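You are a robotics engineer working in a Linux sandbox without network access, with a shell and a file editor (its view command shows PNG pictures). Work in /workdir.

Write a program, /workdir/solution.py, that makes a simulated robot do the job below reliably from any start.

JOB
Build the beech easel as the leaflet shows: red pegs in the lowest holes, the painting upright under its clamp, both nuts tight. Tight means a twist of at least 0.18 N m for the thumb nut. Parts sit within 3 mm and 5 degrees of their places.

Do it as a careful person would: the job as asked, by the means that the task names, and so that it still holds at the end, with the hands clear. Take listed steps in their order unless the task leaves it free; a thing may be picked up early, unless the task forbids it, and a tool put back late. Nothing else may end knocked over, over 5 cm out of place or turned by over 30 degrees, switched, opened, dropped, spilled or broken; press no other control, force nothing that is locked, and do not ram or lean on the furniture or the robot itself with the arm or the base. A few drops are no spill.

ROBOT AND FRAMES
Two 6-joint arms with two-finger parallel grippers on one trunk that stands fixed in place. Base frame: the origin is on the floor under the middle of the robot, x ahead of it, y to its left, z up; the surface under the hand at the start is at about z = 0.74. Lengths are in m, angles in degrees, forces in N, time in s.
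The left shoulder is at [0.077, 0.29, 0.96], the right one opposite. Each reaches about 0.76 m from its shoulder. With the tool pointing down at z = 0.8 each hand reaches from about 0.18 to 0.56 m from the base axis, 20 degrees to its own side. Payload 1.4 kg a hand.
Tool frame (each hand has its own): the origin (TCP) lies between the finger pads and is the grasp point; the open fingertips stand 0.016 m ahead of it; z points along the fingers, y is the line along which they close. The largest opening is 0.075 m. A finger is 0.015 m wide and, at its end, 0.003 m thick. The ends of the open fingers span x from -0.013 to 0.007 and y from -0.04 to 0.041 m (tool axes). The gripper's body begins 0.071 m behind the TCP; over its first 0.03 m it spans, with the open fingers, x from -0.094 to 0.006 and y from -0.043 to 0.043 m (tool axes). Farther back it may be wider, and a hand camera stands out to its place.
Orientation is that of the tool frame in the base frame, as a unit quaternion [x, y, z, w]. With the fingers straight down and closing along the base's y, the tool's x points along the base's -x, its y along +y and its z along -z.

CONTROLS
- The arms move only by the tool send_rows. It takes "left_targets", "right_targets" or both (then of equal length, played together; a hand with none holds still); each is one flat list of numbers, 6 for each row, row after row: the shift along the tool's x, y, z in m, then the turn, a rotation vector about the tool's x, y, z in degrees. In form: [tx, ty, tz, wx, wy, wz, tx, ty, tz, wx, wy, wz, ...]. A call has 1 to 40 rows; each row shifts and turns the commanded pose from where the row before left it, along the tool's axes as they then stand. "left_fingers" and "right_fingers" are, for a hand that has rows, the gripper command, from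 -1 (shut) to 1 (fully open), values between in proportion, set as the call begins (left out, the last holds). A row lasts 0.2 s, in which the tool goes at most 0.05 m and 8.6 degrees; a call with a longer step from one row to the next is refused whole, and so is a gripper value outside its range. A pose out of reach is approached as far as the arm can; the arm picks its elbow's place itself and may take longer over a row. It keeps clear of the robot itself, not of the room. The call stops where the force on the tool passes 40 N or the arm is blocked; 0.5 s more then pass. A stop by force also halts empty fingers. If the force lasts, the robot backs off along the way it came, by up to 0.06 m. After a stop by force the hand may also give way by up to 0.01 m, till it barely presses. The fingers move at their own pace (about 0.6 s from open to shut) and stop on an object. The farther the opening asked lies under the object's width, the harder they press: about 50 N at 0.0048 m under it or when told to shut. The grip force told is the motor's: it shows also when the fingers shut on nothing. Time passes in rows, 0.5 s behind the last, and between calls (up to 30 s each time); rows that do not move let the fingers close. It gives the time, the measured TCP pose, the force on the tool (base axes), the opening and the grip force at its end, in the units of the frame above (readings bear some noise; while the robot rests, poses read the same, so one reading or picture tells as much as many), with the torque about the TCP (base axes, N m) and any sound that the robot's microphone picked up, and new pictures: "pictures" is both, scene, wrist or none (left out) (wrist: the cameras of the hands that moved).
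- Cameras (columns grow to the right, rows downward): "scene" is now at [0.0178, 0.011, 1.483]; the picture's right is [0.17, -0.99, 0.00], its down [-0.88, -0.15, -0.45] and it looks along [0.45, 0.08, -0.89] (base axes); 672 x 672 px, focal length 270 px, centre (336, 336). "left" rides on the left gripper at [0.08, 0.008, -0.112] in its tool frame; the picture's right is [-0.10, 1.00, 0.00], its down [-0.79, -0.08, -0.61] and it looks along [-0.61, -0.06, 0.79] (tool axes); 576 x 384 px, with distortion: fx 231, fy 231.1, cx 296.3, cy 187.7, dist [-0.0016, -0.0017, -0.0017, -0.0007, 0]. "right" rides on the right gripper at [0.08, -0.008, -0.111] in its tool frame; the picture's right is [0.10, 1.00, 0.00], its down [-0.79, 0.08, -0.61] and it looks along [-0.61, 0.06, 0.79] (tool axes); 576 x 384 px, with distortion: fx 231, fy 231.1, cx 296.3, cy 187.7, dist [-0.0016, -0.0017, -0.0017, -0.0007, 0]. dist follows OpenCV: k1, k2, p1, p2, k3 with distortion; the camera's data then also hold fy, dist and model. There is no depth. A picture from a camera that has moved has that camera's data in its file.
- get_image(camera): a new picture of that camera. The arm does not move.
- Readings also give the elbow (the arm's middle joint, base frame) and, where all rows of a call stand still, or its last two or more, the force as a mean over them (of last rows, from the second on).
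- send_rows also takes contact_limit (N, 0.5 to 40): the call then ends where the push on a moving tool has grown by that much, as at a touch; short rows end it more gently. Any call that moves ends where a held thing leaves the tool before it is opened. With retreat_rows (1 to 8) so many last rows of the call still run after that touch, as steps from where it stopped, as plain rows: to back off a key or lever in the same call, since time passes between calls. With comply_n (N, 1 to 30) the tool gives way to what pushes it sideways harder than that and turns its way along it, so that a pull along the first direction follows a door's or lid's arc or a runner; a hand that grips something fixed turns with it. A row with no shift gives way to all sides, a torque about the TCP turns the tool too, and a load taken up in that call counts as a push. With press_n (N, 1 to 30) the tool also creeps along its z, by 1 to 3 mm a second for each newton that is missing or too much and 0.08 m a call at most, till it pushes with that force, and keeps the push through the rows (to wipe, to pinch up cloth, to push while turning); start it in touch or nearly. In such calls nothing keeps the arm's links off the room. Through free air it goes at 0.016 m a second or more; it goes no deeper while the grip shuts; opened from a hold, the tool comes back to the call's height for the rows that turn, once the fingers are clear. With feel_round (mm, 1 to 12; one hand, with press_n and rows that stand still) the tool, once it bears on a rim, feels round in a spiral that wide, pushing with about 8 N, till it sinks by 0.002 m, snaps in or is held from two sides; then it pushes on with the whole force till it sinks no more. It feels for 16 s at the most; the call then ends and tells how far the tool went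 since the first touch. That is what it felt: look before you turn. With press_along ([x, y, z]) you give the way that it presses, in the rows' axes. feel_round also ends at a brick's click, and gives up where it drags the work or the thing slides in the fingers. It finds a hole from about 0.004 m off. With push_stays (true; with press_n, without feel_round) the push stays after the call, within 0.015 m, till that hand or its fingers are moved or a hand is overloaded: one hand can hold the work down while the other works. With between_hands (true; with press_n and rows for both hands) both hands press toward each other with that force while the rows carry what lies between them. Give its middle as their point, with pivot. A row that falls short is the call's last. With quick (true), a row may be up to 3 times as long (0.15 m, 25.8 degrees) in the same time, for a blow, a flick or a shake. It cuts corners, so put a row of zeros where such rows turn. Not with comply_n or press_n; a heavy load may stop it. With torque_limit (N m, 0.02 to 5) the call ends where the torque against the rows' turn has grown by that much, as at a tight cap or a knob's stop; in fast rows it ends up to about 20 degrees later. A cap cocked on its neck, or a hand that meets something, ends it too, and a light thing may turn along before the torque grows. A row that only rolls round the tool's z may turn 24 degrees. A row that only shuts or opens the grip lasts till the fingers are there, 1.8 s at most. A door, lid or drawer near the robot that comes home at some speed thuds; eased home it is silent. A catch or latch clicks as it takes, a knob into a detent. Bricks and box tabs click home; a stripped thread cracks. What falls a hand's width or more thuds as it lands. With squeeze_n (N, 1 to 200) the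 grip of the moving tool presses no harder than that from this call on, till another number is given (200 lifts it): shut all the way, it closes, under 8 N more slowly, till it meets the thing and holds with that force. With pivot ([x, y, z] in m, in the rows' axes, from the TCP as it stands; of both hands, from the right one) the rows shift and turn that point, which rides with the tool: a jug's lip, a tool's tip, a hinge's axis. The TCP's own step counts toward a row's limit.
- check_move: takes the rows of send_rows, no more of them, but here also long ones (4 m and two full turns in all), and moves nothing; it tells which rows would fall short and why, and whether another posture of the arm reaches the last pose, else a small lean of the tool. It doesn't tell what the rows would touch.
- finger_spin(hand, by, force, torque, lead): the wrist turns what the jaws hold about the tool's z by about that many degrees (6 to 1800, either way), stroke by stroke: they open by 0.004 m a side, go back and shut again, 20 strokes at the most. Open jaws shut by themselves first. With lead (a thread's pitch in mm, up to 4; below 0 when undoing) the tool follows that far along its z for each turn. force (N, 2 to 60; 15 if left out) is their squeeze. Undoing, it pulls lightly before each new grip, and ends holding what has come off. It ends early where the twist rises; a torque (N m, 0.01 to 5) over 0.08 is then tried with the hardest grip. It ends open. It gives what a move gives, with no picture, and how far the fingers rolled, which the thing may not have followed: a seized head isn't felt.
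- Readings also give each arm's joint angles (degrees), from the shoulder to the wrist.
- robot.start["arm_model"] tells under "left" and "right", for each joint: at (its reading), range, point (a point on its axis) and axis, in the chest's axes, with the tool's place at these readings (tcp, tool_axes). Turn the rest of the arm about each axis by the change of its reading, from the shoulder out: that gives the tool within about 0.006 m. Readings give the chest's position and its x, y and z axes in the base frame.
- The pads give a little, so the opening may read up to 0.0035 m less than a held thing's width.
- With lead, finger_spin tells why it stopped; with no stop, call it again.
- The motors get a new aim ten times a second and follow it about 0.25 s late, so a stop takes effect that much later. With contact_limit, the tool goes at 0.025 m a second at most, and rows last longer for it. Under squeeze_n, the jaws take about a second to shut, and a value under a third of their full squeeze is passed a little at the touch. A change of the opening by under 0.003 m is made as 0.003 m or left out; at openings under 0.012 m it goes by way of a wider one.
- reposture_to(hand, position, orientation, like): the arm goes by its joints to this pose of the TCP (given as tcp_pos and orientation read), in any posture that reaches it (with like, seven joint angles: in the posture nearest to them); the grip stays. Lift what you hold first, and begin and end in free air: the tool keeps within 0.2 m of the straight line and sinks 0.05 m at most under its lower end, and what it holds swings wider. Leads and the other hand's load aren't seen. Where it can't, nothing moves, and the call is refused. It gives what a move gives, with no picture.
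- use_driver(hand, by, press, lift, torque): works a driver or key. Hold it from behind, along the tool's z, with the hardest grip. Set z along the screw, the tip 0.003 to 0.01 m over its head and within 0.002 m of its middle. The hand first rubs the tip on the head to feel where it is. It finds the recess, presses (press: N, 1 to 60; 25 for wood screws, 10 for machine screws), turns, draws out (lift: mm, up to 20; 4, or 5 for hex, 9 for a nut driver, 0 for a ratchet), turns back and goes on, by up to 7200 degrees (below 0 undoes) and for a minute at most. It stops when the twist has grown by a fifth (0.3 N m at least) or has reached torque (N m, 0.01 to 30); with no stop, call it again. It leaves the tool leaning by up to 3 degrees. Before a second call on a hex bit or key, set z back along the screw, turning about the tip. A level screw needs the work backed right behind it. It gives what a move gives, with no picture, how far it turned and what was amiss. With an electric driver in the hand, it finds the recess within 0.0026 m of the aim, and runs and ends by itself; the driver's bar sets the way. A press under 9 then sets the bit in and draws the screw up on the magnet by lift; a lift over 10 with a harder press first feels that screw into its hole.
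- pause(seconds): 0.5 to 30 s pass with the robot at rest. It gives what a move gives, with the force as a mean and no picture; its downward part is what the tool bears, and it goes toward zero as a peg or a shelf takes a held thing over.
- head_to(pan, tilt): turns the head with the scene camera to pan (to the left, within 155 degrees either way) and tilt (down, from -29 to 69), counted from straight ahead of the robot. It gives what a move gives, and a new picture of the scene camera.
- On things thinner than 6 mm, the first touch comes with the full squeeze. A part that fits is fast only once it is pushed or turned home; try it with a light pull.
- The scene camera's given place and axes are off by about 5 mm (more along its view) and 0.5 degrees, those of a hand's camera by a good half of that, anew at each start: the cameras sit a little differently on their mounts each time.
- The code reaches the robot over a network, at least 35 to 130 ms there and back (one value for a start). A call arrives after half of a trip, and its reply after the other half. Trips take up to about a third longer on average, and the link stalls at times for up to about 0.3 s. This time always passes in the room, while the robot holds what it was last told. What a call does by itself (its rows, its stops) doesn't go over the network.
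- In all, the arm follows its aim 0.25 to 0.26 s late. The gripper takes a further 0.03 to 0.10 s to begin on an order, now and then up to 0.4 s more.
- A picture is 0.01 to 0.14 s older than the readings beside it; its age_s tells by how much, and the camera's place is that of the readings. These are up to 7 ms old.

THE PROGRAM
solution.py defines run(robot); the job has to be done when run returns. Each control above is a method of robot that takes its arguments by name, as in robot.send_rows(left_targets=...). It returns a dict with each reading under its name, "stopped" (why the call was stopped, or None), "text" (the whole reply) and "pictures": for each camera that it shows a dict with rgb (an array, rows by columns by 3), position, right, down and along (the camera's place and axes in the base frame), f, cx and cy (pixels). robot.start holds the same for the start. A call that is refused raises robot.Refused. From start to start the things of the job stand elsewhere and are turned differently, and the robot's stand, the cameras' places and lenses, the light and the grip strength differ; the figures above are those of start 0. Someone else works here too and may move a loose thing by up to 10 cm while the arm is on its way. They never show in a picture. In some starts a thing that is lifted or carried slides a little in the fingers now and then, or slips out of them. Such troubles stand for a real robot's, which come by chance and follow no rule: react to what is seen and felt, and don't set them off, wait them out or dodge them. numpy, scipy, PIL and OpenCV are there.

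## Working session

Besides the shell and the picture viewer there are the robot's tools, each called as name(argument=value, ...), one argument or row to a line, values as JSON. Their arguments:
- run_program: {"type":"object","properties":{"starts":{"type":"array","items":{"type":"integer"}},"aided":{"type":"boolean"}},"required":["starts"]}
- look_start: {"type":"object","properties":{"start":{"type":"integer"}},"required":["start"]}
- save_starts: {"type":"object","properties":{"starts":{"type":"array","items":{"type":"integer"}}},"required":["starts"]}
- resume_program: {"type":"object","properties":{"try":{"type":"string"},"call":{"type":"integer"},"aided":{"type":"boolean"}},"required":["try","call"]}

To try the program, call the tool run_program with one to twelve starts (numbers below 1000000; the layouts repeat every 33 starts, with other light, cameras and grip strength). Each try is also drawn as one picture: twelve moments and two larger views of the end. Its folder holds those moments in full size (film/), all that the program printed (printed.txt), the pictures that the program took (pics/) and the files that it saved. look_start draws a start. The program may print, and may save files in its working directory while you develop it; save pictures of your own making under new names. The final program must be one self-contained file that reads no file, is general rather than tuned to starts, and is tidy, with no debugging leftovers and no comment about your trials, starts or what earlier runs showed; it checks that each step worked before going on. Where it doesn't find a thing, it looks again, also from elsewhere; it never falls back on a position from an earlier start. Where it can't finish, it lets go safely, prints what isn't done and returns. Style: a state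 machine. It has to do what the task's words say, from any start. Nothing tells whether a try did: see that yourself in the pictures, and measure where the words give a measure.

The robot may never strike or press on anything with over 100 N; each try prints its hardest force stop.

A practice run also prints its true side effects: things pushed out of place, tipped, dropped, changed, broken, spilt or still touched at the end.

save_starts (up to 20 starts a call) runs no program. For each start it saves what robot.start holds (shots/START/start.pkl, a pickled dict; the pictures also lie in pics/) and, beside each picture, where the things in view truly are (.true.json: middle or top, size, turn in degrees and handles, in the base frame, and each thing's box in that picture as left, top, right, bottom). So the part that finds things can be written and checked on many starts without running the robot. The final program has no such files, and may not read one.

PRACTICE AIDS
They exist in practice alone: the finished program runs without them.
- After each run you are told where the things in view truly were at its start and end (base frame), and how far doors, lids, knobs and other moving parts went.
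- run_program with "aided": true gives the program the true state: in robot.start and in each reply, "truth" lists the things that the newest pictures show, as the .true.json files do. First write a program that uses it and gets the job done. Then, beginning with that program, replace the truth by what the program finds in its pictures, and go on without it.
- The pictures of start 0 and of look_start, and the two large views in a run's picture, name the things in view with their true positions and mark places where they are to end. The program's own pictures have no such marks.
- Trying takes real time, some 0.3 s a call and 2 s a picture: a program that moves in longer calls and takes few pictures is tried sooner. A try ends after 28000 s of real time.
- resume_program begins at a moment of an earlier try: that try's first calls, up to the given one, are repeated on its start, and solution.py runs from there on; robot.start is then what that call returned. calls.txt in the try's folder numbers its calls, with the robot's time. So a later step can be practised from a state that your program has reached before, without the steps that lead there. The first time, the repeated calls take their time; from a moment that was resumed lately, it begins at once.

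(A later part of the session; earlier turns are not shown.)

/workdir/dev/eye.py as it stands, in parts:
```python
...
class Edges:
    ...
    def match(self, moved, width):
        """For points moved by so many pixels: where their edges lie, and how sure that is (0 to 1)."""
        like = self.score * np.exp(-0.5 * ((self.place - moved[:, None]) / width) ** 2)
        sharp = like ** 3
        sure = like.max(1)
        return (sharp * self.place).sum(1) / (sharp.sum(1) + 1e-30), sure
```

```bash
cd /workdir/dev; python3 - <<'E'
import re,glob,collections,numpy as np
S=collections.defaultdict(list)
for f in glob.glob('/workdir/runs/050_start*/out.txt')+glob.glob('/workdir/runs/049_start*/out.txt'):
    st=None
    for l in open(f):
        m=re.match(r'#\d+ \S+ (\w+) (.*?) (left|right) seat',l)
        if m: st=m.groups(); k=0; continue
        if l.startswith('#'): st=None
        if st and l.strip().startswith('look#') and st[0] in('take','offer','lay','look_on'):
            v=re.findall(st[1][:4]+r':([\d.]+)',l)
            if v: S[st[1],'own' if st[0]!='look_on' else 'other'].append((float(v[0]),f.split('/')[3][-2:]+l.split()[0][4:]))
for k in sorted(S):
    v=sorted(S[k]); print(k,len(v),np.percentile([a for a,_ in v],[10,50]).round(2),v[:4])
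E
cat belief.py | sed -n 1,193p
```

```text
('clamp', 'own') 40 [0.73 0.82] [(0.66, '59#595'), (0.66, '68#54'), (0.67, '59#593'), (0.67, '62#43')]
('cup', 'own') 36 [0.46 0.55] [(0.45, '67#55'), (0.45, '69#53'), (0.46, '59#1082'), (0.46, '68#1319')]
('dipper rail', 'own') 45 [0.65 0.76] [(0.53, '67#176'), (0.56, '67#190'), (0.57, '62#28'), (0.57, '67#351')]
('foot', 'own') 85 [0.75 0.86] [(0.66, '65#112'), (0.71, '64#132'), (0.71, '68#95'), (0.72, '65#111')]
('head rail', 'own') 40 [0.78 0.86] [(0.62, '72#760'), (0.74, '64#637'), (0.77, '58#653'), (0.78, '59#670')]
('ledge', 'own') 51 [0.6  0.73] [(0.54, '59#477'), (0.56, '62#542'), (0.59, '63#476'), (0.59, '65#468')]
('nut', 'own') 62 [0.73 0.82] [(0.56, '58#195'), (0.65, '59#885'), (0.65, '68#1085'), (0.69, '69#994')]
('painting', 'own') 44 [0.65 0.8 ] [(0.28, '63#531'), (0.51, '65#530'), (0.55, '65#532'), (0.61, '69#624')]
('peg', 'own') 76 [0.48 0.75] [(0.42, '72#506'), (0.43, '59#354'), (0.43, '65#379'), (0.43, '67#721')]
('sill', 'own') 24 [0.74 0.87] [(0.57, '68#122'), (0.7, '68#121'), (0.73, '63#44'), (0.78, '59#44')]
('upright', 'own') 92 [0.64 0.87] [(0.35, '72#438'), (0.4, '58#302'), (0.49, '64#282'), (0.52, '67#561')]

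# ---------------------------------------------------------------- what is known, and how well
# One Kalman filter holds the errors of the joint readings, the cameras' mounts and the parts' poses.

def spread(shift_mm, turn_degrees):
    return np.r_[np.ones(3) * shift_mm * MM, np.radians(np.ones(3) * turn_degrees)]


def on_table(shift_mm, turn_degrees):
    return spread((shift_mm, shift_mm, 0.05), (0.05, 0.05, turn_degrees))


class Belief:
    def __init__(self):
        self.mean, self.covariance = np.zeros(0), np.zeros((0, 0))

    def grow(self, n):
        self.mean, self.covariance = np.pad(self.mean, (0, n)), np.pad(self.covariance, (0, n))
        return np.arange(len(self.mean) - n, len(self.mean))

    def fade(self, slots, keep, noise):
        """Keeps a share of what is known of some numbers and adds noise to them."""
        scale = np.ones(len(self.mean))
        scale[slots] = keep
        self.mean = self.mean * scale
        self.covariance = self.covariance * np.outer(scale, scale)
        self.covariance[slots, slots] += np.square(noise)

    def root(self):
        values, vectors = np.linalg.eigh(self.covariance)
        return vectors * np.sqrt(np.maximum(values, 0))


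class Frame:
    """A pose within a parent frame (or in the base frame), uncertain by a twist about a pivot."""

    def __init__(self, belief):
        self.belief, self.slots = belief, belief.grow(6)
        self.parent, self.nominal, self.pivot, self.spread = None, SAME, np.zeros(3), np.zeros(6)

    def fix(self, parent, nominal, doubt, pivot=None):
        self.parent, self.nominal, self.spread = parent, nominal, doubt
        self.pivot = nominal[:3, 3] if pivot is None else pivot
        self.belief.fade(self.slots, 0, doubt)
        return self

    def stir(self, doubt):
        self.belief.fade(self.slots, 1, doubt)

    def local(self):
        return about(self.pivot, twisted(self.belief.mean[self.slots])) @ self.nominal

    def pose(self):
        return self.parent.pose() @ self.local() if self.parent else self.local()

    def jacobian(self):
        """How each number of the state moves this frame, as twists about the base's origin."""
        J = self.parent.jacobian() if self.parent else np.zeros((6, len(self.belief.mean)))
        T = self.parent.pose() if self.parent else SAME
        axes, pivot = T[:3, :3], apply(T, self.pivot + self.belief.mean[self.slots[:3]])
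        J[:, self.slots] = np.block([[axes, np.cross(pivot, axes.T).T], [np.zeros((3, 3)), axes]])
        return J


class Tool:
    """A hand's true frame: its joint readings are off by a steady part and by one that changes as it moves."""
    STEADY = np.radians([1.7, 1.8, 1.8, 1.8, 1.8, 1.8])
    CHANGING = np.radians([0.25, 0.25, 0.3, 0.35, 0.35, 0.4])

    def __init__(self, belief, hand, readings):
        self.belief, self.hand, self.readings = belief, hand, readings
        self.steady, self.changing = belief.grow(6), belief.grow(6)
        belief.fade(self.steady, 0, self.STEADY)
        belief.fade(self.changing, 0, self.CHANGING)

    def moved(self, readings):
        keep = math.exp(-max(norm(readings - self.readings) - 0.1, 0) / 25)
        self.belief.fade(self.changing, keep, self.CHANGING * math.sqrt(1 - keep * keep))
        self.readings = readings

    def play(self):
        return 0.6 * self.STEADY

    def stir(self, doubt):
        self.belief.fade(self.steady, 1, doubt)

    def offset(self):
        return np.degrees(self.belief.mean[self.steady] + self.belief.mean[self.changing])

    def angles(self):
        return self.readings + self.offset()

    def pose(self):
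        return fk(self.hand, self.angles())

    def jacobian(self):
        J = np.zeros((6, len(self.belief.mean)))
        J[:, self.steady] = J[:, self.changing] = joint_twists(self.hand, self.angles())
        return J


class Fit:
    """Moves the state so that the edges of some things fall on the edges in a picture.

    The scenery is a function that gives all things as (shape, pose, frame); the chosen frames are fitted.
    """

    def __init__(self, picture, camera, scenery, chosen):
        self.picture, self.camera, self.scenery, self.chosen = picture, camera, scenery, chosen
        self.belief = belief = camera.belief
        prior, root = belief.mean, belief.root()
        self.step, self.information, doubt = np.zeros(len(prior)), np.eye(len(prior)), None
        for _ in range(6):
            edges, rows = self.edges(7.0 if doubt is None or doubt > 3 else 4.0)
            if len(rows) < 5:
                break
            rows = rows @ root
            now = float(np.percentile(norm(rows), 85))
            doubt = now if doubt is None else min(now, doubt)
            moved = self.improve(edges, rows, doubt, doubt / now)
            belief.mean = prior + root @ self.step
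            if doubt < 1.0 and moved < 0.6:
                break
            doubt = max(doubt / 3, min(moved / 4, doubt * 0.9))
        self.mean, self.covariance = belief.mean, root @ np.linalg.solve(self.information, root.T)
        self.seen, self.support = self.judge()
        belief.mean = prior

    def edges(self, spacing):
        things = self.scenery()
        wanted = [k for k, thing in enumerate(things) if thing[2] in self.chosen]
        edges = Edges(self.picture, self.camera.pose(), [thing[:2] for thing in things], wanted, spacing)
        self.owners = [thing[2] for thing in things]
        rows, own = np.zeros((len(edges.point), len(self.belief.mean))), self.camera.jacobian()
        for k in np.unique(edges.thing):
            its = edges.thing == k
            gain = edges.gain[its]
            rows[its] = np.c_[gain, np.cross(edges.point[its], gain)] @ (things[k][2].jacobian() - own)
        return edges, rows

    def improve(self, edges, rows, doubt, share):
        """One round: a sampled search where the doubt (pixels) is large, then weighted least squares."""
        reach, width = int(np.clip(3 * doubt + 3, 4, 48)), float(np.clip(doubt / 3, 0.9, 5.0))
        edges.search(reach)
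        change = self.sample(edges, rows, reach, width, share) if doubt > 1.5 else np.zeros(len(self.step))
        _, edge, count = np.unique(edges.edge, return_inverse=True, return_counts=True)
        bias = 0.15 ** 2 + (0.12 * MM * norm(edges.gain)) ** 2
        for width in (width * 1.3, width, width, width):
            found, sure = edges.match(rows @ change, width)
            weight = sure / ((0.45 * width) ** 2 + count[edge] * (bias + (0.25 * (width - 0.9)) ** 2))
            self.information = np.eye(len(change)) + (rows.T * weight) @ rows
            change = np.linalg.solve(self.information, (rows.T * weight) @ found - self.step)
        self.step = self.step + change
        return float(np.percentile(np.abs(rows @ change), 90))

    def sample(self, edges, rows, reach, width, share):
        values, vectors = np.linalg.eigh(rows.T @ rows / len(rows))
        modes = vectors[:, -int(np.clip((np.sqrt(np.abs(values)) * share > 0.25 * width).sum(), 1, 6)):]
        moves = (rows @ modes)[::len(rows) // 500 + 1].astype(np.float32)
        grid = np.arange(-2 * reach, 2 * reach + 1) / 2
        like = (edges.score[..., None] * np.exp(-0.5 * ((edges.place[..., None] - grid) / width) ** 2)).max(1)
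        like = like[::len(rows) // 500 + 1]
        random = np.random.default_rng(0)
        mean, covariance = np.zeros(modes.shape[1]), np.eye(modes.shape[1]) * share ** 2 * 1.3
        for _ in range(4):
            tried = np.vstack([mean, random.multivariate_normal(mean, covariance, 700)]).astype(np.float32)
            index = np.clip(np.rint(2 * tried @ moves.T).astype(int) + 2 * reach, 0, 4 * reach)
            score = like[np.arange(len(like)), index].mean(1) - 0.004 * ((tried + self.step @ modes) ** 2).sum(1)
            best = tried[np.argsort(-score)[:20]]
            mean, covariance = best[0], np.atleast_2d(np.cov(best.T)) * 1.2 + 1e-9 * np.eye(len(mean))
        return modes @ mean

    def judge(self):
        """For each chosen frame: how many edge points should show, and what share of them does."""
        edges, _ = self.edges(4.0)
        sure = edges.search(3).match(np.zeros(len(edges.point)), 1.0)[1]
        seen, support = {}, {}
        for frame in self.chosen:
            its = np.isin(edges.thing, [k for k, owner in enumerate(self.owners) if owner is frame])
            seen[frame] = float(edges.plain[its].sum())
            support[frame] = float(sure[its] @ edges.plain[its] / (seen[frame] + 1e-9))
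        self.final = edges
        return seen, support

    def total(self):
        return sum(self.support[frame] * self.seen[frame] for frame in self.chosen)

    def surprise(self):
        return float(self.step @ self.step)

    def accept(self):
        self.belief.mean, self.belief.covariance = self.mean, self.covariance
```

```bash
cd /workdir/runs; grep -h -i -o ".\{0,160\}out of reach.\{0,260\}" */out.txt */printed.txt 2>/dev/null | grep -v "^Trouble" | cut -c1-420 | sort | uniq -c | sort -rn | head -8; grep -l "out of reach" */out.txt | head -20; sed -n 1,58p ../dev/harness.py; sed -n 64,176p ../dev/harness.py
```

```text
      2   #383 right hand out of reach, approached as far as the arm can: row 1 (row 1: the arm would meet the other arm; short by 0.01 m and 1.0 degrees)
      2   #381 right hand out of reach, approached as far as the arm can: row 15 (row 15: the arm would meet the other arm; short by 0.007 m and 2.0 degrees)
      2     raise Trouble(f'the {hand} arm stopped: {reply["stopped"] or "out of reach"}')
      1 right go [ 0.25 -0.5   1.  ] err [153.2 509.  -35.2] [  5.4 -10.5 151.2] None dq [ 88.8  35.2 -45.2   5.4  -7.5 -62.4] [-4.4, -4.3, -2.4] ['right hand out of reach, approached as far as the arm can: row 8 (row 8: joint 4 at its end (1 is at the shoulder); short by 0.006 m and 1.0 degrees)']
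      1 left hand out of reach, approached as far as the arm can: row 8 (row 8: joint 4 at its end (1 is at the shoulder); short by 0.019 m and 2.0 degrees)
      1 left go [0.25 0.5  1.  ] err [ -37.1 -138.7   22.5] [ 4.8 -4.1 62.5] None dq [ 13.6 -31.9  22.6   5.5   4.7  76.1] [0.8, -0.2, 1.4] ['left hand out of reach, approached as far as the arm can: row 7 (row 7: joint 4 at its end (1 is at the shoulder); short by 0.011 m and 1.0 degrees)']
      1 STOP None ['right hand out of reach, approached as far as the arm can: row 27 (row 27: joint 6 at its end (1 is at the shoulder); short by 0.008 m and 5.0 degrees)']
      1 STOP None ['right hand out of reach, approached as far as the arm can: row 1 (row 1: joint 6 at its end (1 is at the shoulder); short by 0.032 m and 7.0 degrees)']
039_start4/out.txt
041_start3/out.txt
044_start18/out.txt
044_start22/out.txt
044_start4/out.txt
048_start46/out.txt
050_start59/out.txt
050_start62/out.txt

import pickle,copyreg,os,time,zlib,traceback,base64,io
np.set_printoptions(precision=2,suppress=True,linewidth=200)
def _kind(n): return KINDS[n]
class _P(pickle.Pickler):
    def persistent_id(s,o):
        if isinstance(o,Kind): return ('k',o.name)
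        if isinstance(o,Proxy): return ('r',)
        if isinstance(o,dict) and 'pictures' in o: return ('n',None)
        if isinstance(o,type) and globals().get(o.__name__) is o: return ('c',o.__name__)
        if type(o).__name__=='method': return ('m',o.__name__)
    def reducer_override(s,o):
        t=type(o)
        if globals().get(t.__name__) is t and not isinstance(o,type) and t.__module__==Kind.__module__ and hasattr(o,'__dict__'):
            return object.__new__,(t,),o.__dict__
        return NotImplemented
class _U(pickle.Unpickler):
    robot=None
    def persistent_load(s,p):
        return KINDS[p[1]] if p[0]=='k' else s.robot if p[0]=='r' else globals().get(p[1],Dev) if p[0]=='c' else p[1]
def freeze(b):
    f=io.BytesIO(); _P(f).dump(b); return zlib.compress(f.getvalue(),1)
def thaw(data,robot=None):
    u=_U(io.BytesIO(zlib.decompress(data))); u.robot=robot; b=u.load()
    if isinstance(getattr(b,'state',None),str): b.state=getattr(b,b.state,b.state)
    return b
def pack(p):
    p=dict(p); p['rgb']=cv2.imencode('.png',np.ascontiguousarray(p['rgb'][:,:,:3]))[1]; return p
def unpack(p):
    p=dict(p); p['rgb']=cv2.imdecode(p['rgb'],1); return p
WALL={}
class Proxy:
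    def __init__(s,robot,n=0): s.r,s.n,s.start,s.Refused,s.log,s.last,s.truth=robot,n,robot.start,robot.Refused,[],robot.start,robot.start.get('truth')
    def __getattr__(s,name):
        def f(**kw):
            s.n+=1; t0=time.time()
            try: r=getattr(s.r,name)(**kw); k='pic' if r.get('pictures') else 'call'; WALL[k]=WALL.get(k,0)+time.time()-t0
            except s.Refused as e:
                print('  REFUSED',name,e); raise
            if 'time_s' in r and 'left_wrist_force' in r: s.last=r
            if r.get('truth'): s.truth=r['truth']
            s.log.append((s.n,name,kw,{k:v for k,v in r.items() if k!='pictures'}))
            x=extra(r)
            if x: print('  #%d'%s.n,x)
            return r
        return f
def extra(r):
    return ' | '.join(l for l in r['text'].split('\n') if l and not l.startswith(('stops so far','time_s','left_','right_','left joints','right joints','chest','head pan','picture','truth','taken')))[:600]
def vec(t): return '%s mm %s deg'%((t[:3]*1000).round(1),np.degrees(t[3:]).round(1))
def truth_errors(w,truth):
    out=[]
    for p in w.parts:
        c=[t for t in truth if NAME.get(t['name'])==p.kind.name]
        if p.found and c:
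            t=min(c,key=lambda t:norm(p.middle()-t['centre'])); d=(p.middle()-t['centre'])*1000
            out.append((p,d,t))
    return out
def rel_err(w,p,truth):
class Dev(Builder):
    STOP=None; TROUBLES=99; MAXCALLS=900; MAXTIME=1200
    def run(self):
        import sys
        R=self.arms.robot; n0,t0=R.n,time.time(); steps=0; OUT[:]=[open('log.stream','wb')]; screen=sys.stdout; sys.stdout=open('out.txt','w')
        try:
            while self.state:
                m=self.move
                print('#%d %.0fs %s %s'%(R.n,R.last['time_s'],self.state.__name__,'' if m is None or self.state.__name__=='choose' else '%s %s seat %s'%(m.part.kind.name,m.hand,m.seat)))
                keep('marks',(R.n,self.state.__name__),freeze(self)); steps+=1
                if self.STOP and self.STOP(): break
                if R.n-n0>self.MAXCALLS or time.time()-t0>self.MAXTIME or steps>self.MOST_STEPS: print('CAP'); break
                self.step()
                if self.troubles>self.TROUBLES: break
        except Exception: traceback.print_exc(file=__import__('sys').stdout)
        print('WALL %.0f cpu %.0f'%(time.time()-t0,time.process_time()),{k:int(v) for k,v in WALL.items()})
        try: self.verdict()
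        except Exception: traceback.print_exc(file=__import__('sys').stdout)
        for l in R.log: keep('log',None,l)
        OUT[0].close(); sys.stdout.close(); sys.stdout=screen
        print(*[l[:300] for l in open('out.txt').read().split('\n') if l.startswith(('Trouble','VERDICT','WALL','CAP','Done','Not done','Traceback'))][-8:],sep='\n')
    def step(self):
        f=self.state
        def g():
            self.state=f
            try: return f()
            except Trouble: raise
            except Exception: traceback.print_exc(file=__import__('sys').stdout); raise
        self.state=g; super().step()
    def look(self,reply,camera,*a,**k):
        R=self.arms.robot
        if KEEP: keep('looks',None,(R.n,camera,freeze(self),pack(reply['pictures'][camera]),reply.get('truth')))
        pic=super().look(reply,camera,*a,**k); m=self.move; s=LAST[0]
        e=''
        if m and reply.get('truth'):
            E={p:d for p,d,t in truth_errors(self.world,reply['truth'])}; w=self.world
            if m.part in E and w.sill in E and w.sill.seat is not None and m.part is not w.sill: e='err %s sill %s'%(rel_err(w,m.part,reply['truth']).round(1),E[w.sill].round(0))
        print('  %s#%d'%('look' if not m or camera==m.hand else 'eye2',R.n),' '.join('%s:%.2f'%(p.kind.name[:4],v) for p,v in s.items() if v<0.4 or m and p is m.part),e)
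        return pic
    def tell(self,r,late):
        h=self.move.hand; t=r[h+'_wrist_torque'][2]
        if not late or t>0.12: print('   turn #%d h=%.1f turned %.0f late %d T %.2f F %s'%(self.arms.robot.n,self.height(),self.move.turned,late,t,r[h+'_wrist_force']))
    def note_poke(self):
        m=self.move; R=self.arms.robot; tip=FINGER_Z[0]*MM*UP; E=self.socket()
        print('   poke #%d tip'%R.n,((apply(self.world.tools[m.hand].pose(),tip)-apply(self.poking(0),tip))@E[:3,:3]/MM).round(1),'out %.1f'%self.forward(),'BRACED'*m.braced,'F',(E[:3,:3].T@R.last[m.hand+'_wrist_force']).round(0))
    def verdict(self):
        R=self.arms.robot; T=R.get_image(camera='scene').get('truth')
        if not T: return
        S=[t for t in T if t['name']=='easel sill']
        if not S or self.world.sill.seat is None: return
        yaw=S[0]['yaw']; yaw+=180*(math.cos(math.radians(yaw-heading(self.world.sill.pose()[:3,0])))<0)
        E=at(np.array(S[0]['centre'])*[1,1,0]+UP*TABLE_Z)@rz(yaw); out=[]
        for t in T:
            k=KINDS.get(NAME.get(t['name']))
            if k is None or k.name=='sill': continue
            d=min((apply(inv(E),t['centre'])-apply(s,k.shape.middle) for s in k.seats),key=norm)*1000
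            if norm(d)<40: out.append('%s %s%s'%(k.name[:4],','.join('%.0f'%v for v in d).replace('-0','0'),' t%d'%t['tilt'] if 1<t.get('tilt',0)<40 else ''))
        print('VERDICT',' | '.join(out))
    def note(self,easel,corner,step):
        m=self.move; R=self.arms.robot; t=np.degrees(Rotation.from_matrix((inv(easel)@m.part.pose()@inv(m.target))[:3,:3]).as_rotvec())
        f=lambda v:' '.join('%.1f'%x for x in v).replace('.0','')
        print('   #%d r%d'%(R.n,m.tried[-1]),(f(step.offset)+' / '+f(step.tilt)) if step else 'SEEN h=%.1f'%self.height(),' at',f(self.offset(easel,corner)),'/',f(t),' F',' '.join('%.0f'%x for x in easel[:3,:3].T@R.last[m.hand+'_wrist_force']))
_settle=Arms.settle
def settle(self,hand,pose,tolerance,point=None,*a,**k):
    t=self.world.tools[hand]; p=pose[:3,3] if point is None else point; out=[]; f=self.follow
    def err(): return (tolerance@twist(SAME,inv(at(p))@pose@inv(t.pose())@at(p)))
    out.append(err()); n=self.robot.n
    def g(*a,**kk): r=f(*a,**kk); out.append(err()); return r
    self.follow=g
    try: r=_settle(self,hand,pose,tolerance,point,*a,**k)
    finally: del self.follow
    if point is None: print('  settle',' '.join('%.1f'%norm(e) for e in out),out[-1].round(1))
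    return r
Arms.settle=settle
_wipe=Arms.wipe
def wipe(self,hand,way,point,press,along,arrived):
    t=self.world.tools[hand]; P=inv(t.pose())@at(point); out=[]
    def note():
        d=((t.pose()@P)[:3,3]-point)*1000; F=np.array(self.robot.last[hand+'_wrist_force']); out.append('%.1f,%.1f(%.0f,%.0f)'%(d@along,d[2],-F@along,F[2]))
    def arr(): note(); return arrived()
    _wipe(self,hand,way,point,press,along,arr); note(); print('      wipe',' '.join(out))
Arms.wipe=wipe
OUT=[]; KEEP=True
def keep(kind,key,value): pickle.dump((kind,key,value),OUT[0])
def load(r):
    d=f'/workdir/runs/{r}/'
    if os.path.exists(d+'log.pkl'): return pickle.load(open(d+'log.pkl','rb'))
    out=dict(marks={},looks=[],log=[]); f=open(d+'log.stream','rb')
    while f.peek(1):
        kind,key,value=pickle.load(f)
        if key is None: out[kind].append(value)
        else: out[kind][key]=value
    return out
_wl=World.look
def wlook(self,picture,camera):
    s=_wl(self,picture,camera); LAST[:]=[s]; return s
World.look=wlook; LAST=[{}]
_find=Finder.find
def find(self,picture,camera):
    lost=self.lost(); r=_find(self,picture,camera)
    print('  find',camera,' '.join('%s%s'%(p.kind.name[:4],':%.2f%s'%(p.quality,'' if len(lost)>6 else '@%s up%s'%(p.middle()[:2],np.array(upward_axis(p.pose()),int))) if p.found else ':LOST') for p in lost))
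    return r
Finder.find=find
RESUME=None
def launch(robot,cls):
    if RESUME:
        n,data=RESUME; b=thaw(base64.b64decode(data),Proxy(robot,n)); b.__class__=cls; b.state=getattr(b,b.state.__name__)
        b.troubles=0; b.__dict__.setdefault('route',[])
        if not hasattr(b,'finder'):
            b.finder=Finder(b.world); b.world.table=np.minimum(np.minimum(MAP[...,0]-0.245,0.7-MAP[...,0]),0.56-np.abs(MAP[...,1]))
        for k,v in getattr(cls,'NEW',{}).items(): b.__dict__.setdefault(k,v)
    else: b=cls(Proxy(robot))
    b.run()
```

```bash
cd /workdir/dev; ls; wc -l head.py kin.py shapes.py parts.py eye.py belief.py space.py world.py finder.py grasps.py routes.py planner.py arms.py builder.py; cat mk.py
```

```text
arms.py
bak044
bak046
bak048
bak050
bak051
belief.py
builder.py
c4.py
crop.py
dbg.py
dims.json
e1.py
e10.py
e11.py
e12.py
e2.py
e3.py
e4.py
e5.py
e6.py
e7.py
e8.py
e9.py
ed.py
eye.py
fake.py
finder.py
grasps.py
harness.py
head.py
kin.py
lay.py
lib.py
mk.py
old
parts.py
planner.py
q.py
replay.py
routes.py
shapes.py
sheet.py
show.sh
sm.py
space.py
st.py
t_col.py
t_cup.py
t_find.py
t_fit.py
t_fit2.py
t_hist.py
t_k.py
t_lag.py
t_lag2.py
t_lag3.py
t_lag4.py
t_peg.py
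t_plan.py
t_site.py
t_tip.py
t_transit.py
t_x.py
tables.pkl
v.py
view.py
world.py
    18 head.py
   155 kin.py
   139 shapes.py
   171 parts.py
   150 eye.py
   193 belief.py
   191 space.py
   182 world.py
   314 finder.py
   146 grasps.py
   121 routes.py
   557 planner.py
   188 arms.py
   782 builder.py
  3307 total
"""mk.py EXP [run call state]: builds solution.py from the modules, the harness and an experiment file."""
import sys,pickle,base64
MODS='head kin shapes parts eye belief space world finder grasps routes planner arms builder'.split()
import os
src=''.join(open(f'/workdir/dev/{m}.py').read() for m in MODS if os.path.exists(f'/workdir/dev/{m}.py'))
if sys.argv[1]=='final':
    import re
    src=re.sub(r'    def (note|tell|note_poke)\(self[^\n]*\n        pass\n\n','',src)
    src=re.sub(r'\n *(self\.(note|tell|note_poke)\(|part\.quality = )[^\n]*','',src)
else:
    src+=open('/workdir/dev/dbg.py').read()+open('/workdir/dev/harness.py').read()+open(f'/workdir/dev/{sys.argv[1]}.py').read()
    if len(sys.argv)>2:
        from view import RUN; marks=RUN(sys.argv[2])['marks']
        keys=[k for k in marks if k[0]==int(sys.argv[3]) and (len(sys.argv)<5 or k[1]==sys.argv[4])]
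        print(keys[0]); src+='\nRESUME=(%d,%r)\n'%(keys[0][0],base64.b64encode(marks[keys[0]]))
open('/workdir/solution.py','w').write(src)
```

```bash
cd /workdir/dev; sed -n 1,420p builder.py
```

```text
# ---------------------------------------------------------------- the job, as a state machine

class Builder:
    """Each state is a method that does one step and gives the next state."""
    MOST_STEPS, MOST_TROUBLES, POKES = 900, 16, 4

    def __init__(self, robot):
        self.world = World(robot.start)
        self.arms, self.planner, self.finder = Arms(robot, self.world), Planner(self.world), Finder(self.world)
        self.start, self.move, self.state, self.troubles = robot.start, None, self.survey, 0
        self.route, self.engaged, self.repeats, self.replans, self.flaws = [], False, 0, 0, []
        self.pokes_left, self.clamping = {}, None

    def run(self):
        for count in itertools.count():
            if count == self.MOST_STEPS:
                self.state = self.give_up
            self.step()
            if self.state is None:
                return

    def step(self):
        try:
            self.state = self.state()
        except Exception as trouble:
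            print(f'Trouble: {trouble}.')
            self.troubles += 1
            self.state = self.recover if self.troubles < self.MOST_TROUBLES else self.give_up

    # -------- helpers

    def look(self, reply, camera):
        """Learns from the picture in a reply, and notes the loose parts that are not where they were."""
        picture = Picture(reply['pictures'][camera])
        support = self.world.look(picture, camera)
        doubtful = [part for part, share in support.items() if self.world.free(part) and share < 0.4]
        if doubtful:
            self.finder.check(picture, camera, doubtful)
        return picture

    def watch(self, reply):
        """Learns from the working hand's picture in a reply, and from one of the hand that looks on."""
        other = OTHER[self.move.hand]
        self.look(reply, self.move.hand)
        if self.move.watched:
            self.look(self.arms.robot.get_image(camera=other), other)

    def scan(self, reply, camera):
        """Looks, and tries to find the lost parts in the same picture."""
        picture = self.look(reply, camera)
        if camera == 'scene':
            self.finder.check(picture, camera, [part for part in self.planner.loose() if not part.shy], strict=True)
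        while self.finder.lost() and self.finder.find(picture, camera):
            self.world.look(picture, camera)
        return picture

    def overview(self):
        for hand in HANDS:
            self.park(hand)
        reply = self.arms.call('head_to', pan=0, tilt=58)
        self.world.aim_head(Picture(reply['pictures']['scene']))
        return self.scan(reply, 'scene')

    def space(self, hand, opening=None):
        world, held = self.world, self.world.held(hand)
        load = carried(held.local(), part_balls(held.kind)) if held else None
        other, its = whole_arm(OTHER[hand], world.tools[OTHER[hand]].angles()), world.held(OTHER[hand])
        obstacles = self.planner.obstacles().add_part(its.kind, its.pose()) if its else self.planner.obstacles()
        return Space(hand, world.opening[hand] if opening is None else opening, obstacles, load, other)

    def park(self, hand):
        if np.abs(self.world.tools[hand].angles() - parked(hand)).max() > 8:
            self.arms.travel(hand, self.space(hand), parked(hand))

    def back_off(self, hand):
        """Takes a hand that is close to something a little way toward more room, backward if that will do."""
        space, tool = self.space(hand), self.world.tools[hand]
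        ways = unit(np.array([-tool.pose()[:3, 2] * back + aside for back in (1, 0) for aside in (UP, X, -X, Y, -Y)]) + 1e-6)
        poses = at(np.vstack([-tool.pose()[:3, 2], ways])[:, None] * np.array([[0.01], [0.02], [0.03]])) @ tool.pose()
        q = ik(hand, poses)
        good = np.nonzero((joint_margin(q - tool.offset()) > 0.7).all(1))[0]
        if len(good) and space.clearance(tool.angles()[None])[0] < 0.012:
            room = np.minimum(space.clearance(q[good].reshape(-1, 6)), 0.025).reshape(-1, 3).sum(1) + 0.01 * (good == 0)
            self.arms.glide(hand, poses[good[room.argmax()], -1], stride=0.01)

    def first_free(self, hand, poses, openings):
        """The joint angles of the first of some poses that is within reach and has room for the fingers, or else of the last."""
        q = ik(hand, np.array(poses))
        good = joint_margin(q - self.world.tools[hand].offset()) > 2
        for opening in openings:
            if good.any():
                good[good] = self.space(hand, opening).clearance(q[good]) > 0.012
        return q[good.argmax() if good.any() else -1]

    def reach(self, hand, pose, stand_off):
        """Travels to the first of some steps back from a pose that is free and within reach."""
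        goal = self.first_free(hand, [back(pose) for back in stand_off] + [pose], [self.world.opening[hand]])
        return self.arms.travel(hand, self.space(hand), goal, pictures='wrist')

    def set_fingers(self, hand, opening):
        """Opens or shuts an empty hand, after taking it to where its fingers catch on nothing."""
        tool, before = self.world.tools[hand], self.world.opening[hand]
        if abs(opening - before) < 0.003:
            return
        aways = [shift(z=up) @ tool.pose() @ shift(z=-back) for back, up in (
            (0, 0), (0.025, 0), (0.015, 0.02), (0, 0.035), (0.05, 0), (0.04, 0.04), (0, 0.07), (0.06, 0.08))]
        goal = self.first_free(hand, aways + [fk(hand, parked(hand))], steps(before, opening, 0.012))
        if np.abs(goal - tool.angles()).max() > 0.5:
            self.arms.travel(hand, self.space(hand), goal)
        self.arms.grip(hand, opening)
        if self.world.opening[hand] > opening + 0.006:
            self.arms.grip(hand, before)
            raise Trouble(f'something is between the {hand} fingers')

    # -------- states

    def survey(self):
        for hand in HANDS:
            self.world.fit(Picture(self.start['pictures'][hand]), hand, [self.world.tools[hand]]).accept()
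            self.arms.rebase(hand)
        self.start = None
        self.finder.map_table(self.overview())
        return self.search if self.finder.lost() else self.settle_site

    def settle_site(self):
        if self.finder.lost() or not self.planner.choose_site():
            raise Trouble('there is no place within reach to build the easel')
        return self.choose

    def search(self):
        """Looks for the lost parts from the head, then from the hands, nearest to where they were last first."""
        if self.planner.site is not None:
            self.overview()
        views = [(hand, q) for hand in HANDS for q in lookouts(hand)]
        while self.finder.lost() and views:
            last = self.finder.lost()[0].nominal[:3, 3] * [1, 1, 0]
            hand, q = views.pop(int(np.argmin([norm(fk(*view)[:3, 3] - last) for view in views])))
            self.park(OTHER[hand])
            if self.space(hand).clearance(q[None])[0] > 0.02:
                self.scan(self.arms.travel(hand, self.space(hand), q, pictures='wrist'), hand)
        if self.finder.lost():
            for part in self.finder.lost():
                part.upset = True
            raise Trouble(f'the {self.finder.lost()[0].kind.name} is not to be seen')
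        if self.planner.site is None:
            self.finder.map_table(self.overview())
            return self.settle_site
        return self.choose

    def choose(self):
        if any(self.pokes_left.values()):
            return self.tend
        kind = next((kind for kind in KINDS.values() if self.planner.open_seats(kind)), None)
        if kind is None:
            return self.finish
        if self.finder.lost():
            return self.search
        self.move, self.route = self.planner.haul() or self.planner.next_move(kind), []
        if self.move is None:
            raise Trouble(f'no way to take the {kind.name}')
        self.park(OTHER[self.move.hand])
        return self.approach

    def approach(self):
        """Brings the open hand over the part; plans anew if the part is not as expected."""
        move, hand, part = self.move, self.move.hand, self.move.part
        planned = self.grip_pose()
        self.set_fingers(hand, self.opening(0))
        reply = self.reach(hand, planned @ shift(z=-move.grasp.overlap - 0.012),
                           [lambda T: shift(z=0.04) @ T @ shift(z=-0.01), lambda T: shift(z=0.02) @ T])
        for close in (False, True):
            if close:
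                reply = self.arms.glide(hand, self.grip_pose() @ shift(z=-move.grasp.overlap - 0.012), pictures='wrist')
            picture = self.look(reply, hand)
            if part.upset and part.kind.round:
                self.finder.review(picture, hand, part)
            elif part.loose():
                self.finder.check(picture, hand, [part], strict=not close and self.replans < 2)
            if self.finder.lost():
                self.scan(reply, hand)
            distance, angle = gap(self.grip_pose(), planned)
            if not part.found or distance > 0.03 or angle > 8:
                self.replans += 1
                if self.replans % 5 == 0:
                    raise Trouble(f'the {part.kind.name} is not where it seems to be')
                return self.choose
        if self.finder.lost() and self.replans < 2:
            self.replans += 1
            return self.search
        move.origin, self.replans = part.pose() @ move.swing, 0
        return self.rake if move.raked else self.take

    def opening(self, which):
        """The opening for taking (0) or leaving (1) the part."""
        return float(min(self.move.grasp.width + self.move.slack[which], FULL_OPENING))

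    def grip_pose(self):
        return self.move.part.pose() @ self.move.swing @ self.move.grasp.poses

    def empty(self):
        return self.world.opening[self.move.hand] < self.move.grasp.width - 0.005

    def close_on(self, slack):
        """Puts the fingers round the part and shuts them; tells whether they got there."""
        move, hand, part = self.move, self.move.hand, self.move.part
        tool, grip = self.world.tools[hand], self.grip_pose()
        before = grip @ shift(z=-move.grasp.overlap - 0.005)
        if slack < 0.02:
            self.arms.settle(hand, before, within(grip, (4, slack / MM / 10, 4), 3), tries=3)
        self.arms.glide(hand, before, grip @ shift(z=-0.003), stride=0.008)
        self.arms.settle(hand, grip, within(grip, (1.5, 1.5, 1.0), 1.5))
        error = twist(grip, tool.pose()) * [1, 0, 1, 0, 1, 0]
        if norm(error[:3]) > 0.006:
            self.arms.glide(hand, tool.pose() @ shift(z=-0.015), learn=False)
            self.arms.learned[hand][:] = 0
            return False
        self.arms.grip(hand, 0.0, squeeze_n=part.kind.squeeze)
        if self.empty() or self.world.opening[hand] > move.grasp.width + 0.002:
            if not part.sure:
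                part.lose()
            raise Trouble(f'the {part.kind.name} is not rightly between the fingers')
        doubt = spread((1.2, part.kind.give, 1.2), (2.2 * part.kind.give, 2.0, 1.5 * part.kind.give))
        part.fix(tool, inv(move.grasp.poses @ twisted(error)), doubt, np.zeros(3))
        part.seat = None
        return True

    def take(self):
        move, hand, part = self.move, self.move.hand, self.move.part
        if not self.close_on(move.slack[0]):
            move.misses += 1
            part.stir(part.play())
            if move.misses > 1:
                raise Trouble(f'the fingers do not get round the {part.kind.name}')
            return self.approach
        if move.hauled:
            self.count_seated()
            return self.drag
        if move is self.clamping:
            return self.seat
        self.look(self.arms.glide(hand, shift(z=Planner.LIFT) @ self.world.tools[hand].pose(), pictures='wrist'), hand)
        return self.lay if move.seat is None or part is self.world.sill else self.offer

    def rake(self):
        """Lays the shut fingers over the part and draws it along the table."""
        move, hand, part = self.move, self.move.hand, self.move.part
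        over, pull = self.grip_pose(), at(move.target[:3, 3] - move.origin[:3, 3])
        self.arms.glide(hand, shift(z=0.004) @ over, stride=0.008)
        self.arms.settle(hand, over, within(SAME, 2, 3), tries=2)
        low = shift(z=-0.006) @ over
        way = ik(hand, np.vstack([line(over, low, 0.002), line(low, pull @ low, 0.004)]))
        press = self.arms.beyond(hand, way[0], -2.5 * UP)
        self.arms.follow(hand, way + press * np.minimum(np.arange(len(way)) / 4, 1)[:, None], learn=False)
        self.arms.glide(hand, shift(z=0.03) @ pull @ over)
        part.lay(move.target, on_table(10, 10))
        part.found, part.moves = False, part.moves + 1
        return self.search

    def target(self, move=None):
        move = move or self.move
        return move.target if move.seat is None else self.planner.easel() @ move.target

    def holding_at(self, pose):
        """The tool's pose that puts the held part at a pose."""
        return pose @ inv(self.move.part.local())

    def count_seated(self, doubt=1.0):
        """Takes the part to be in its place, within so many times its play."""
        move, kind = self.move, self.move.part.kind
        move.part.fix(self.world.sill, move.target, doubt * kind.play, apply(move.target, kind.mouth))
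        move.part.seat = move.seat

    def lay(self):
        move, hand, part = self.move, self.move.hand, self.move.part
        self.look(self.reach(hand, self.holding_at(shift(z=0.02) @ self.target()), [lambda T: shift(z=0.015) @ T]), hand)
        self.arms.glide(hand, *[self.holding_at(shift(z=z) @ self.target()) for z in (0.01, -0.002)], stride=0.006, learn=False)
        T = part.pose()
        level = at(T[:3, 3] * [1, 1, 0]) @ rz(heading((T @ inv(self.target()))[:3, 0])) @ at(self.target()[:3, 3] * [-1, -1, 0]) @ self.target()
        if move.seat is None:
            part.lay(level, on_table(1.5, 1.5))
            part.moves += 1
        else:
            part.lay(level @ inv(move.target), on_table(1.5, 1.5))
            part.seat = move.seat
        return self.release

    def socket(self):
        """The easel's frame, shifted as the parts that are to take the held one, or its next corner, stand."""
        move, easel, kind = self.move, self.planner.easel(), self.move.part.kind
        points = apply(kind.seats[move.seat], kind.mouths - kind.way_in * kind.entry * (len(self.route) > 0))
        if self.route and self.route[0].alone:
            points = points[points[:, 0] * self.route[0].corner[0] > 0]
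        takers, shifts = [part for part in self.world.parts if part.kind.name == kind.taker], []
        for point in points if takers else ():
            taker = min(takers, key=lambda part: abs(part.nominal[0, 3] - point[0]))
            shifts.append(apply(taker.pose() @ inv(taker.nominal), point) - apply(easel, point))
        return at(np.mean(shifts, 0)) @ easel if shifts else easel

    def stance(self, easel, corner, step):
        """The tool's pose for a step of a route."""
        return self.holding_at(easel @ displacement(self.move.part.kind.seats[self.move.seat], corner, step) @ self.move.target)

    def point(self, corner):
        """Where a corner of the held part is."""
        move = self.move
        return apply(move.part.pose() @ inv(move.target) @ move.part.kind.seats[move.seat], corner * MM)

    def offset(self, easel, corner):
        """How far a corner of the held part is from its place (mm)."""
        return apply(inv(easel @ self.move.part.kind.seats[self.move.seat]), self.point(corner)) / MM - corner

    def height(self, corner=None):
        """How far the held part, or a corner of it, still has to go in (mm)."""
        kind = self.move.part.kind
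        return np.max(-self.offset(self.socket(), kind.mouths / MM if corner is None else corner) @ kind.way_in)

    def astray(self):
        """How far the held part is beside its way in (mm)."""
        kind = self.move.part.kind
        return norm(self.offset(self.socket(), kind.mouth / MM) * (1 - np.abs(kind.way_in)))

    def reach_step(self, easel, corner, step):
        hand, way, wall = self.move.hand, np.abs(self.move.part.kind.way_in), np.abs(step.wall)
        tolerance = within(easel, 0.35 + 0.5 * way, 2) if step.fine else within(easel, 0.9 - 0.3 * way + 0.5 * wall, (2, 2, 0.7))
        pose, now, above = self.stance(easel, corner, step), self.world.tools[hand].pose(), (self.offset(easel, corner) - step.offset)[2] * MM
        if step.dip:
            self.arms.dip(hand, self.point(corner), above)
        elif step.press:
            way = ik(hand, np.vstack([line(now, shift(z=-above) @ now, 0.0015), line(shift(z=-above) @ now, pose, 0.0015)]))
            self.arms.wipe(hand, way, self.point(corner), step.press, easel[:3, :3] @ step.wall,
                           lambda: easel[:3, :3] @ (self.offset(easel, corner) - step.offset) * MM)
        else:
            self.arms.settle(hand, pose, tolerance, self.point(corner), step.tries)
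        self.note(easel, corner, step)

    def note(self, easel, corner, step):
        pass

    def offer(self):
        """Chooses a route that the arm can follow and brings the part to its beginning."""
        move, hand, kind = self.move, self.move.hand, self.move.part.kind
        tool, easel, routes, feasible = self.world.tools[hand], self.planner.easel(), routes_of(kind.name, move.seat), {}
        space = Space(hand, self.world.opening[hand], self.planner.obstacles())
        for k, route in enumerate(routes):
            poses = np.array([self.stance(easel, stage.corner, step) for stage in route for step in stage.steps])
            q, lever = ik(hand, poses), norm(self.point(route[0].corner) - tool.pose()[:3, 3])
            if joint_margin(q - tool.offset()).min() > -1:
                cost = reach_cost(hand, poses, tool.offset()) + room_cost(space.clearance(q).min() + 0.003)
                feasible[k] = min(cost, 50) + 3 * move.tried.count(k) + lever / 0.004 + 0.1 * k
        if not feasible:
            raise Trouble(f'the {hand} arm cannot bring the {kind.name} to its seat')
        move.tried.append(min(feasible, key=feasible.get))
        self.route, self.engaged, self.repeats = list(routes[move.tried[-1]]), False, 0
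        droop = 0.4 * norm(move.part.middle() - tool.pose()[:3, 3])
        back = [at(-easel[:3, :3] @ kind.way_in * distance) for distance in (0.025 + droop, 0.025, 0.012, 0.004)]
        if len(move.tried) > 1:
            return self.look_on if len(move.tried) % 2 else self.align
        if kind.name == 'painting':
            back = [at(easel[:3, :3] @ [0, -0.022, 0.02])] + back
        first = self.stance(easel, self.route[0].corner, self.route[0].steps[0])
        self.look(self.reach(hand, first, [lambda T, step=step: step @ T for step in back]), hand)
        return self.look_on

    def look_on(self):
        """Brings the free hand's camera to where it sees the joint from a second side."""
        move, hand, other, kind = self.move, self.move.hand, OTHER[self.move.hand], self.move.part.kind
        easel, seated = self.planner.easel(), self.holding_at(self.target())
        poses = [self.stance(easel, stage.corner, step) for route in routes_of(kind.name, move.seat)[:4]
                 for stage in route for step in stage.steps]
        poses += [self.world.tools[hand].pose(), seated, seated @ shift(z=-0.04), at(-easel[:3, :3] @ kind.way_in * kind.entry / 2) @ seated]
        if kind.name == 'nut':
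            poses += list(about(self.target()[:3, 3], rz(np.arange(-200, 60, 20))) @ seated)
        busy = np.vstack([whole_arm(hand, q) for q in ik(hand, np.array(poses)) if np.isfinite(q).all()])
        busy = busy[np.unique(np.round(busy / 0.02), axis=0, return_index=True)[1]]
        backs = (0.003, 0.012, 0.02) if kind.name == 'peg' else (0.003,)
        points = np.vstack([apply(easel @ kind.seats[move.seat], kind.mouths - kind.way_in * (kind.entry + back)) for back in backs]
                           + [self.point(kind.mouths / MM + 3 * kind.way_in)])
        goal = self.planner.vantage(other, points, busy, easel[:3, 0] * (kind.name == 'painting'))
        if goal is not None:
            self.look(self.arms.travel(other, self.space(other), goal, pictures='wrist'), other)
            move.watched = True
        return self.align

    def align(self):
        hand, kind, stage = self.move.hand, self.move.part.kind, self.route[0]
        if not self.world.sill.found:
            raise Trouble('the sill is not where it was laid')
        self.arms.rebase(hand)
        easel = self.socket()
        above = at(-easel[:3, :3] @ kind.way_in * (0 if self.engaged else 0.004)) @ self.stance(easel, stage.corner, stage.steps[0])
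        self.watch(self.arms.glide(hand, above, stride=0.004, swing=1.5, pictures='wrist'))
        return self.insert

    def insert(self):
        hand, stage, start = self.move.hand, self.route[0], self.socket()
        easel, learned = start, self.arms.learned[hand].copy()
        for step in stage.steps:
            self.reach_step(easel, stage.corner, step)
            if step.fine:
                self.watch(self.arms.robot.get_image(camera=hand))
                start = easel = self.socket()
                self.reach_step(easel, stage.corner, step)
            beyond = np.clip(self.offset(easel, stage.corner) * step.wall - 0.5, -1.5, 8)
            easel = easel @ at(beyond * step.wall * MM)
        self.arms.learned[hand] = learned
        self.world.jolt(easel[:3, 3] - start[:3, 3])
        self.watch(self.arms.grip(hand, 0.0, squeeze_n=self.move.part.kind.squeeze, pictures='wrist'))
        self.note(self.socket(), stage.corner, None)
        if self.height(stage.corner if stage.alone else None) < stage.below and (stage is not self.route[-1] or self.astray() < 6):
            self.route, self.engaged, self.repeats = self.route[1:], True, 0
            return self.align if self.route else self.screw if self.move.part.kind.name == 'nut' else self.slide
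        self.repeats += 1
        return self.align if self.engaged and self.repeats < 3 else self.withdraw

    def slide(self):
        """Takes a part down the uprights a short stretch at a time, and eases it back where it binds."""
        hand, kind, before = self.move.hand, self.move.part.kind, self.height()
        if before < 22:
            return self.seat
        easel, mouth = self.socket(), kind.mouth / MM
```

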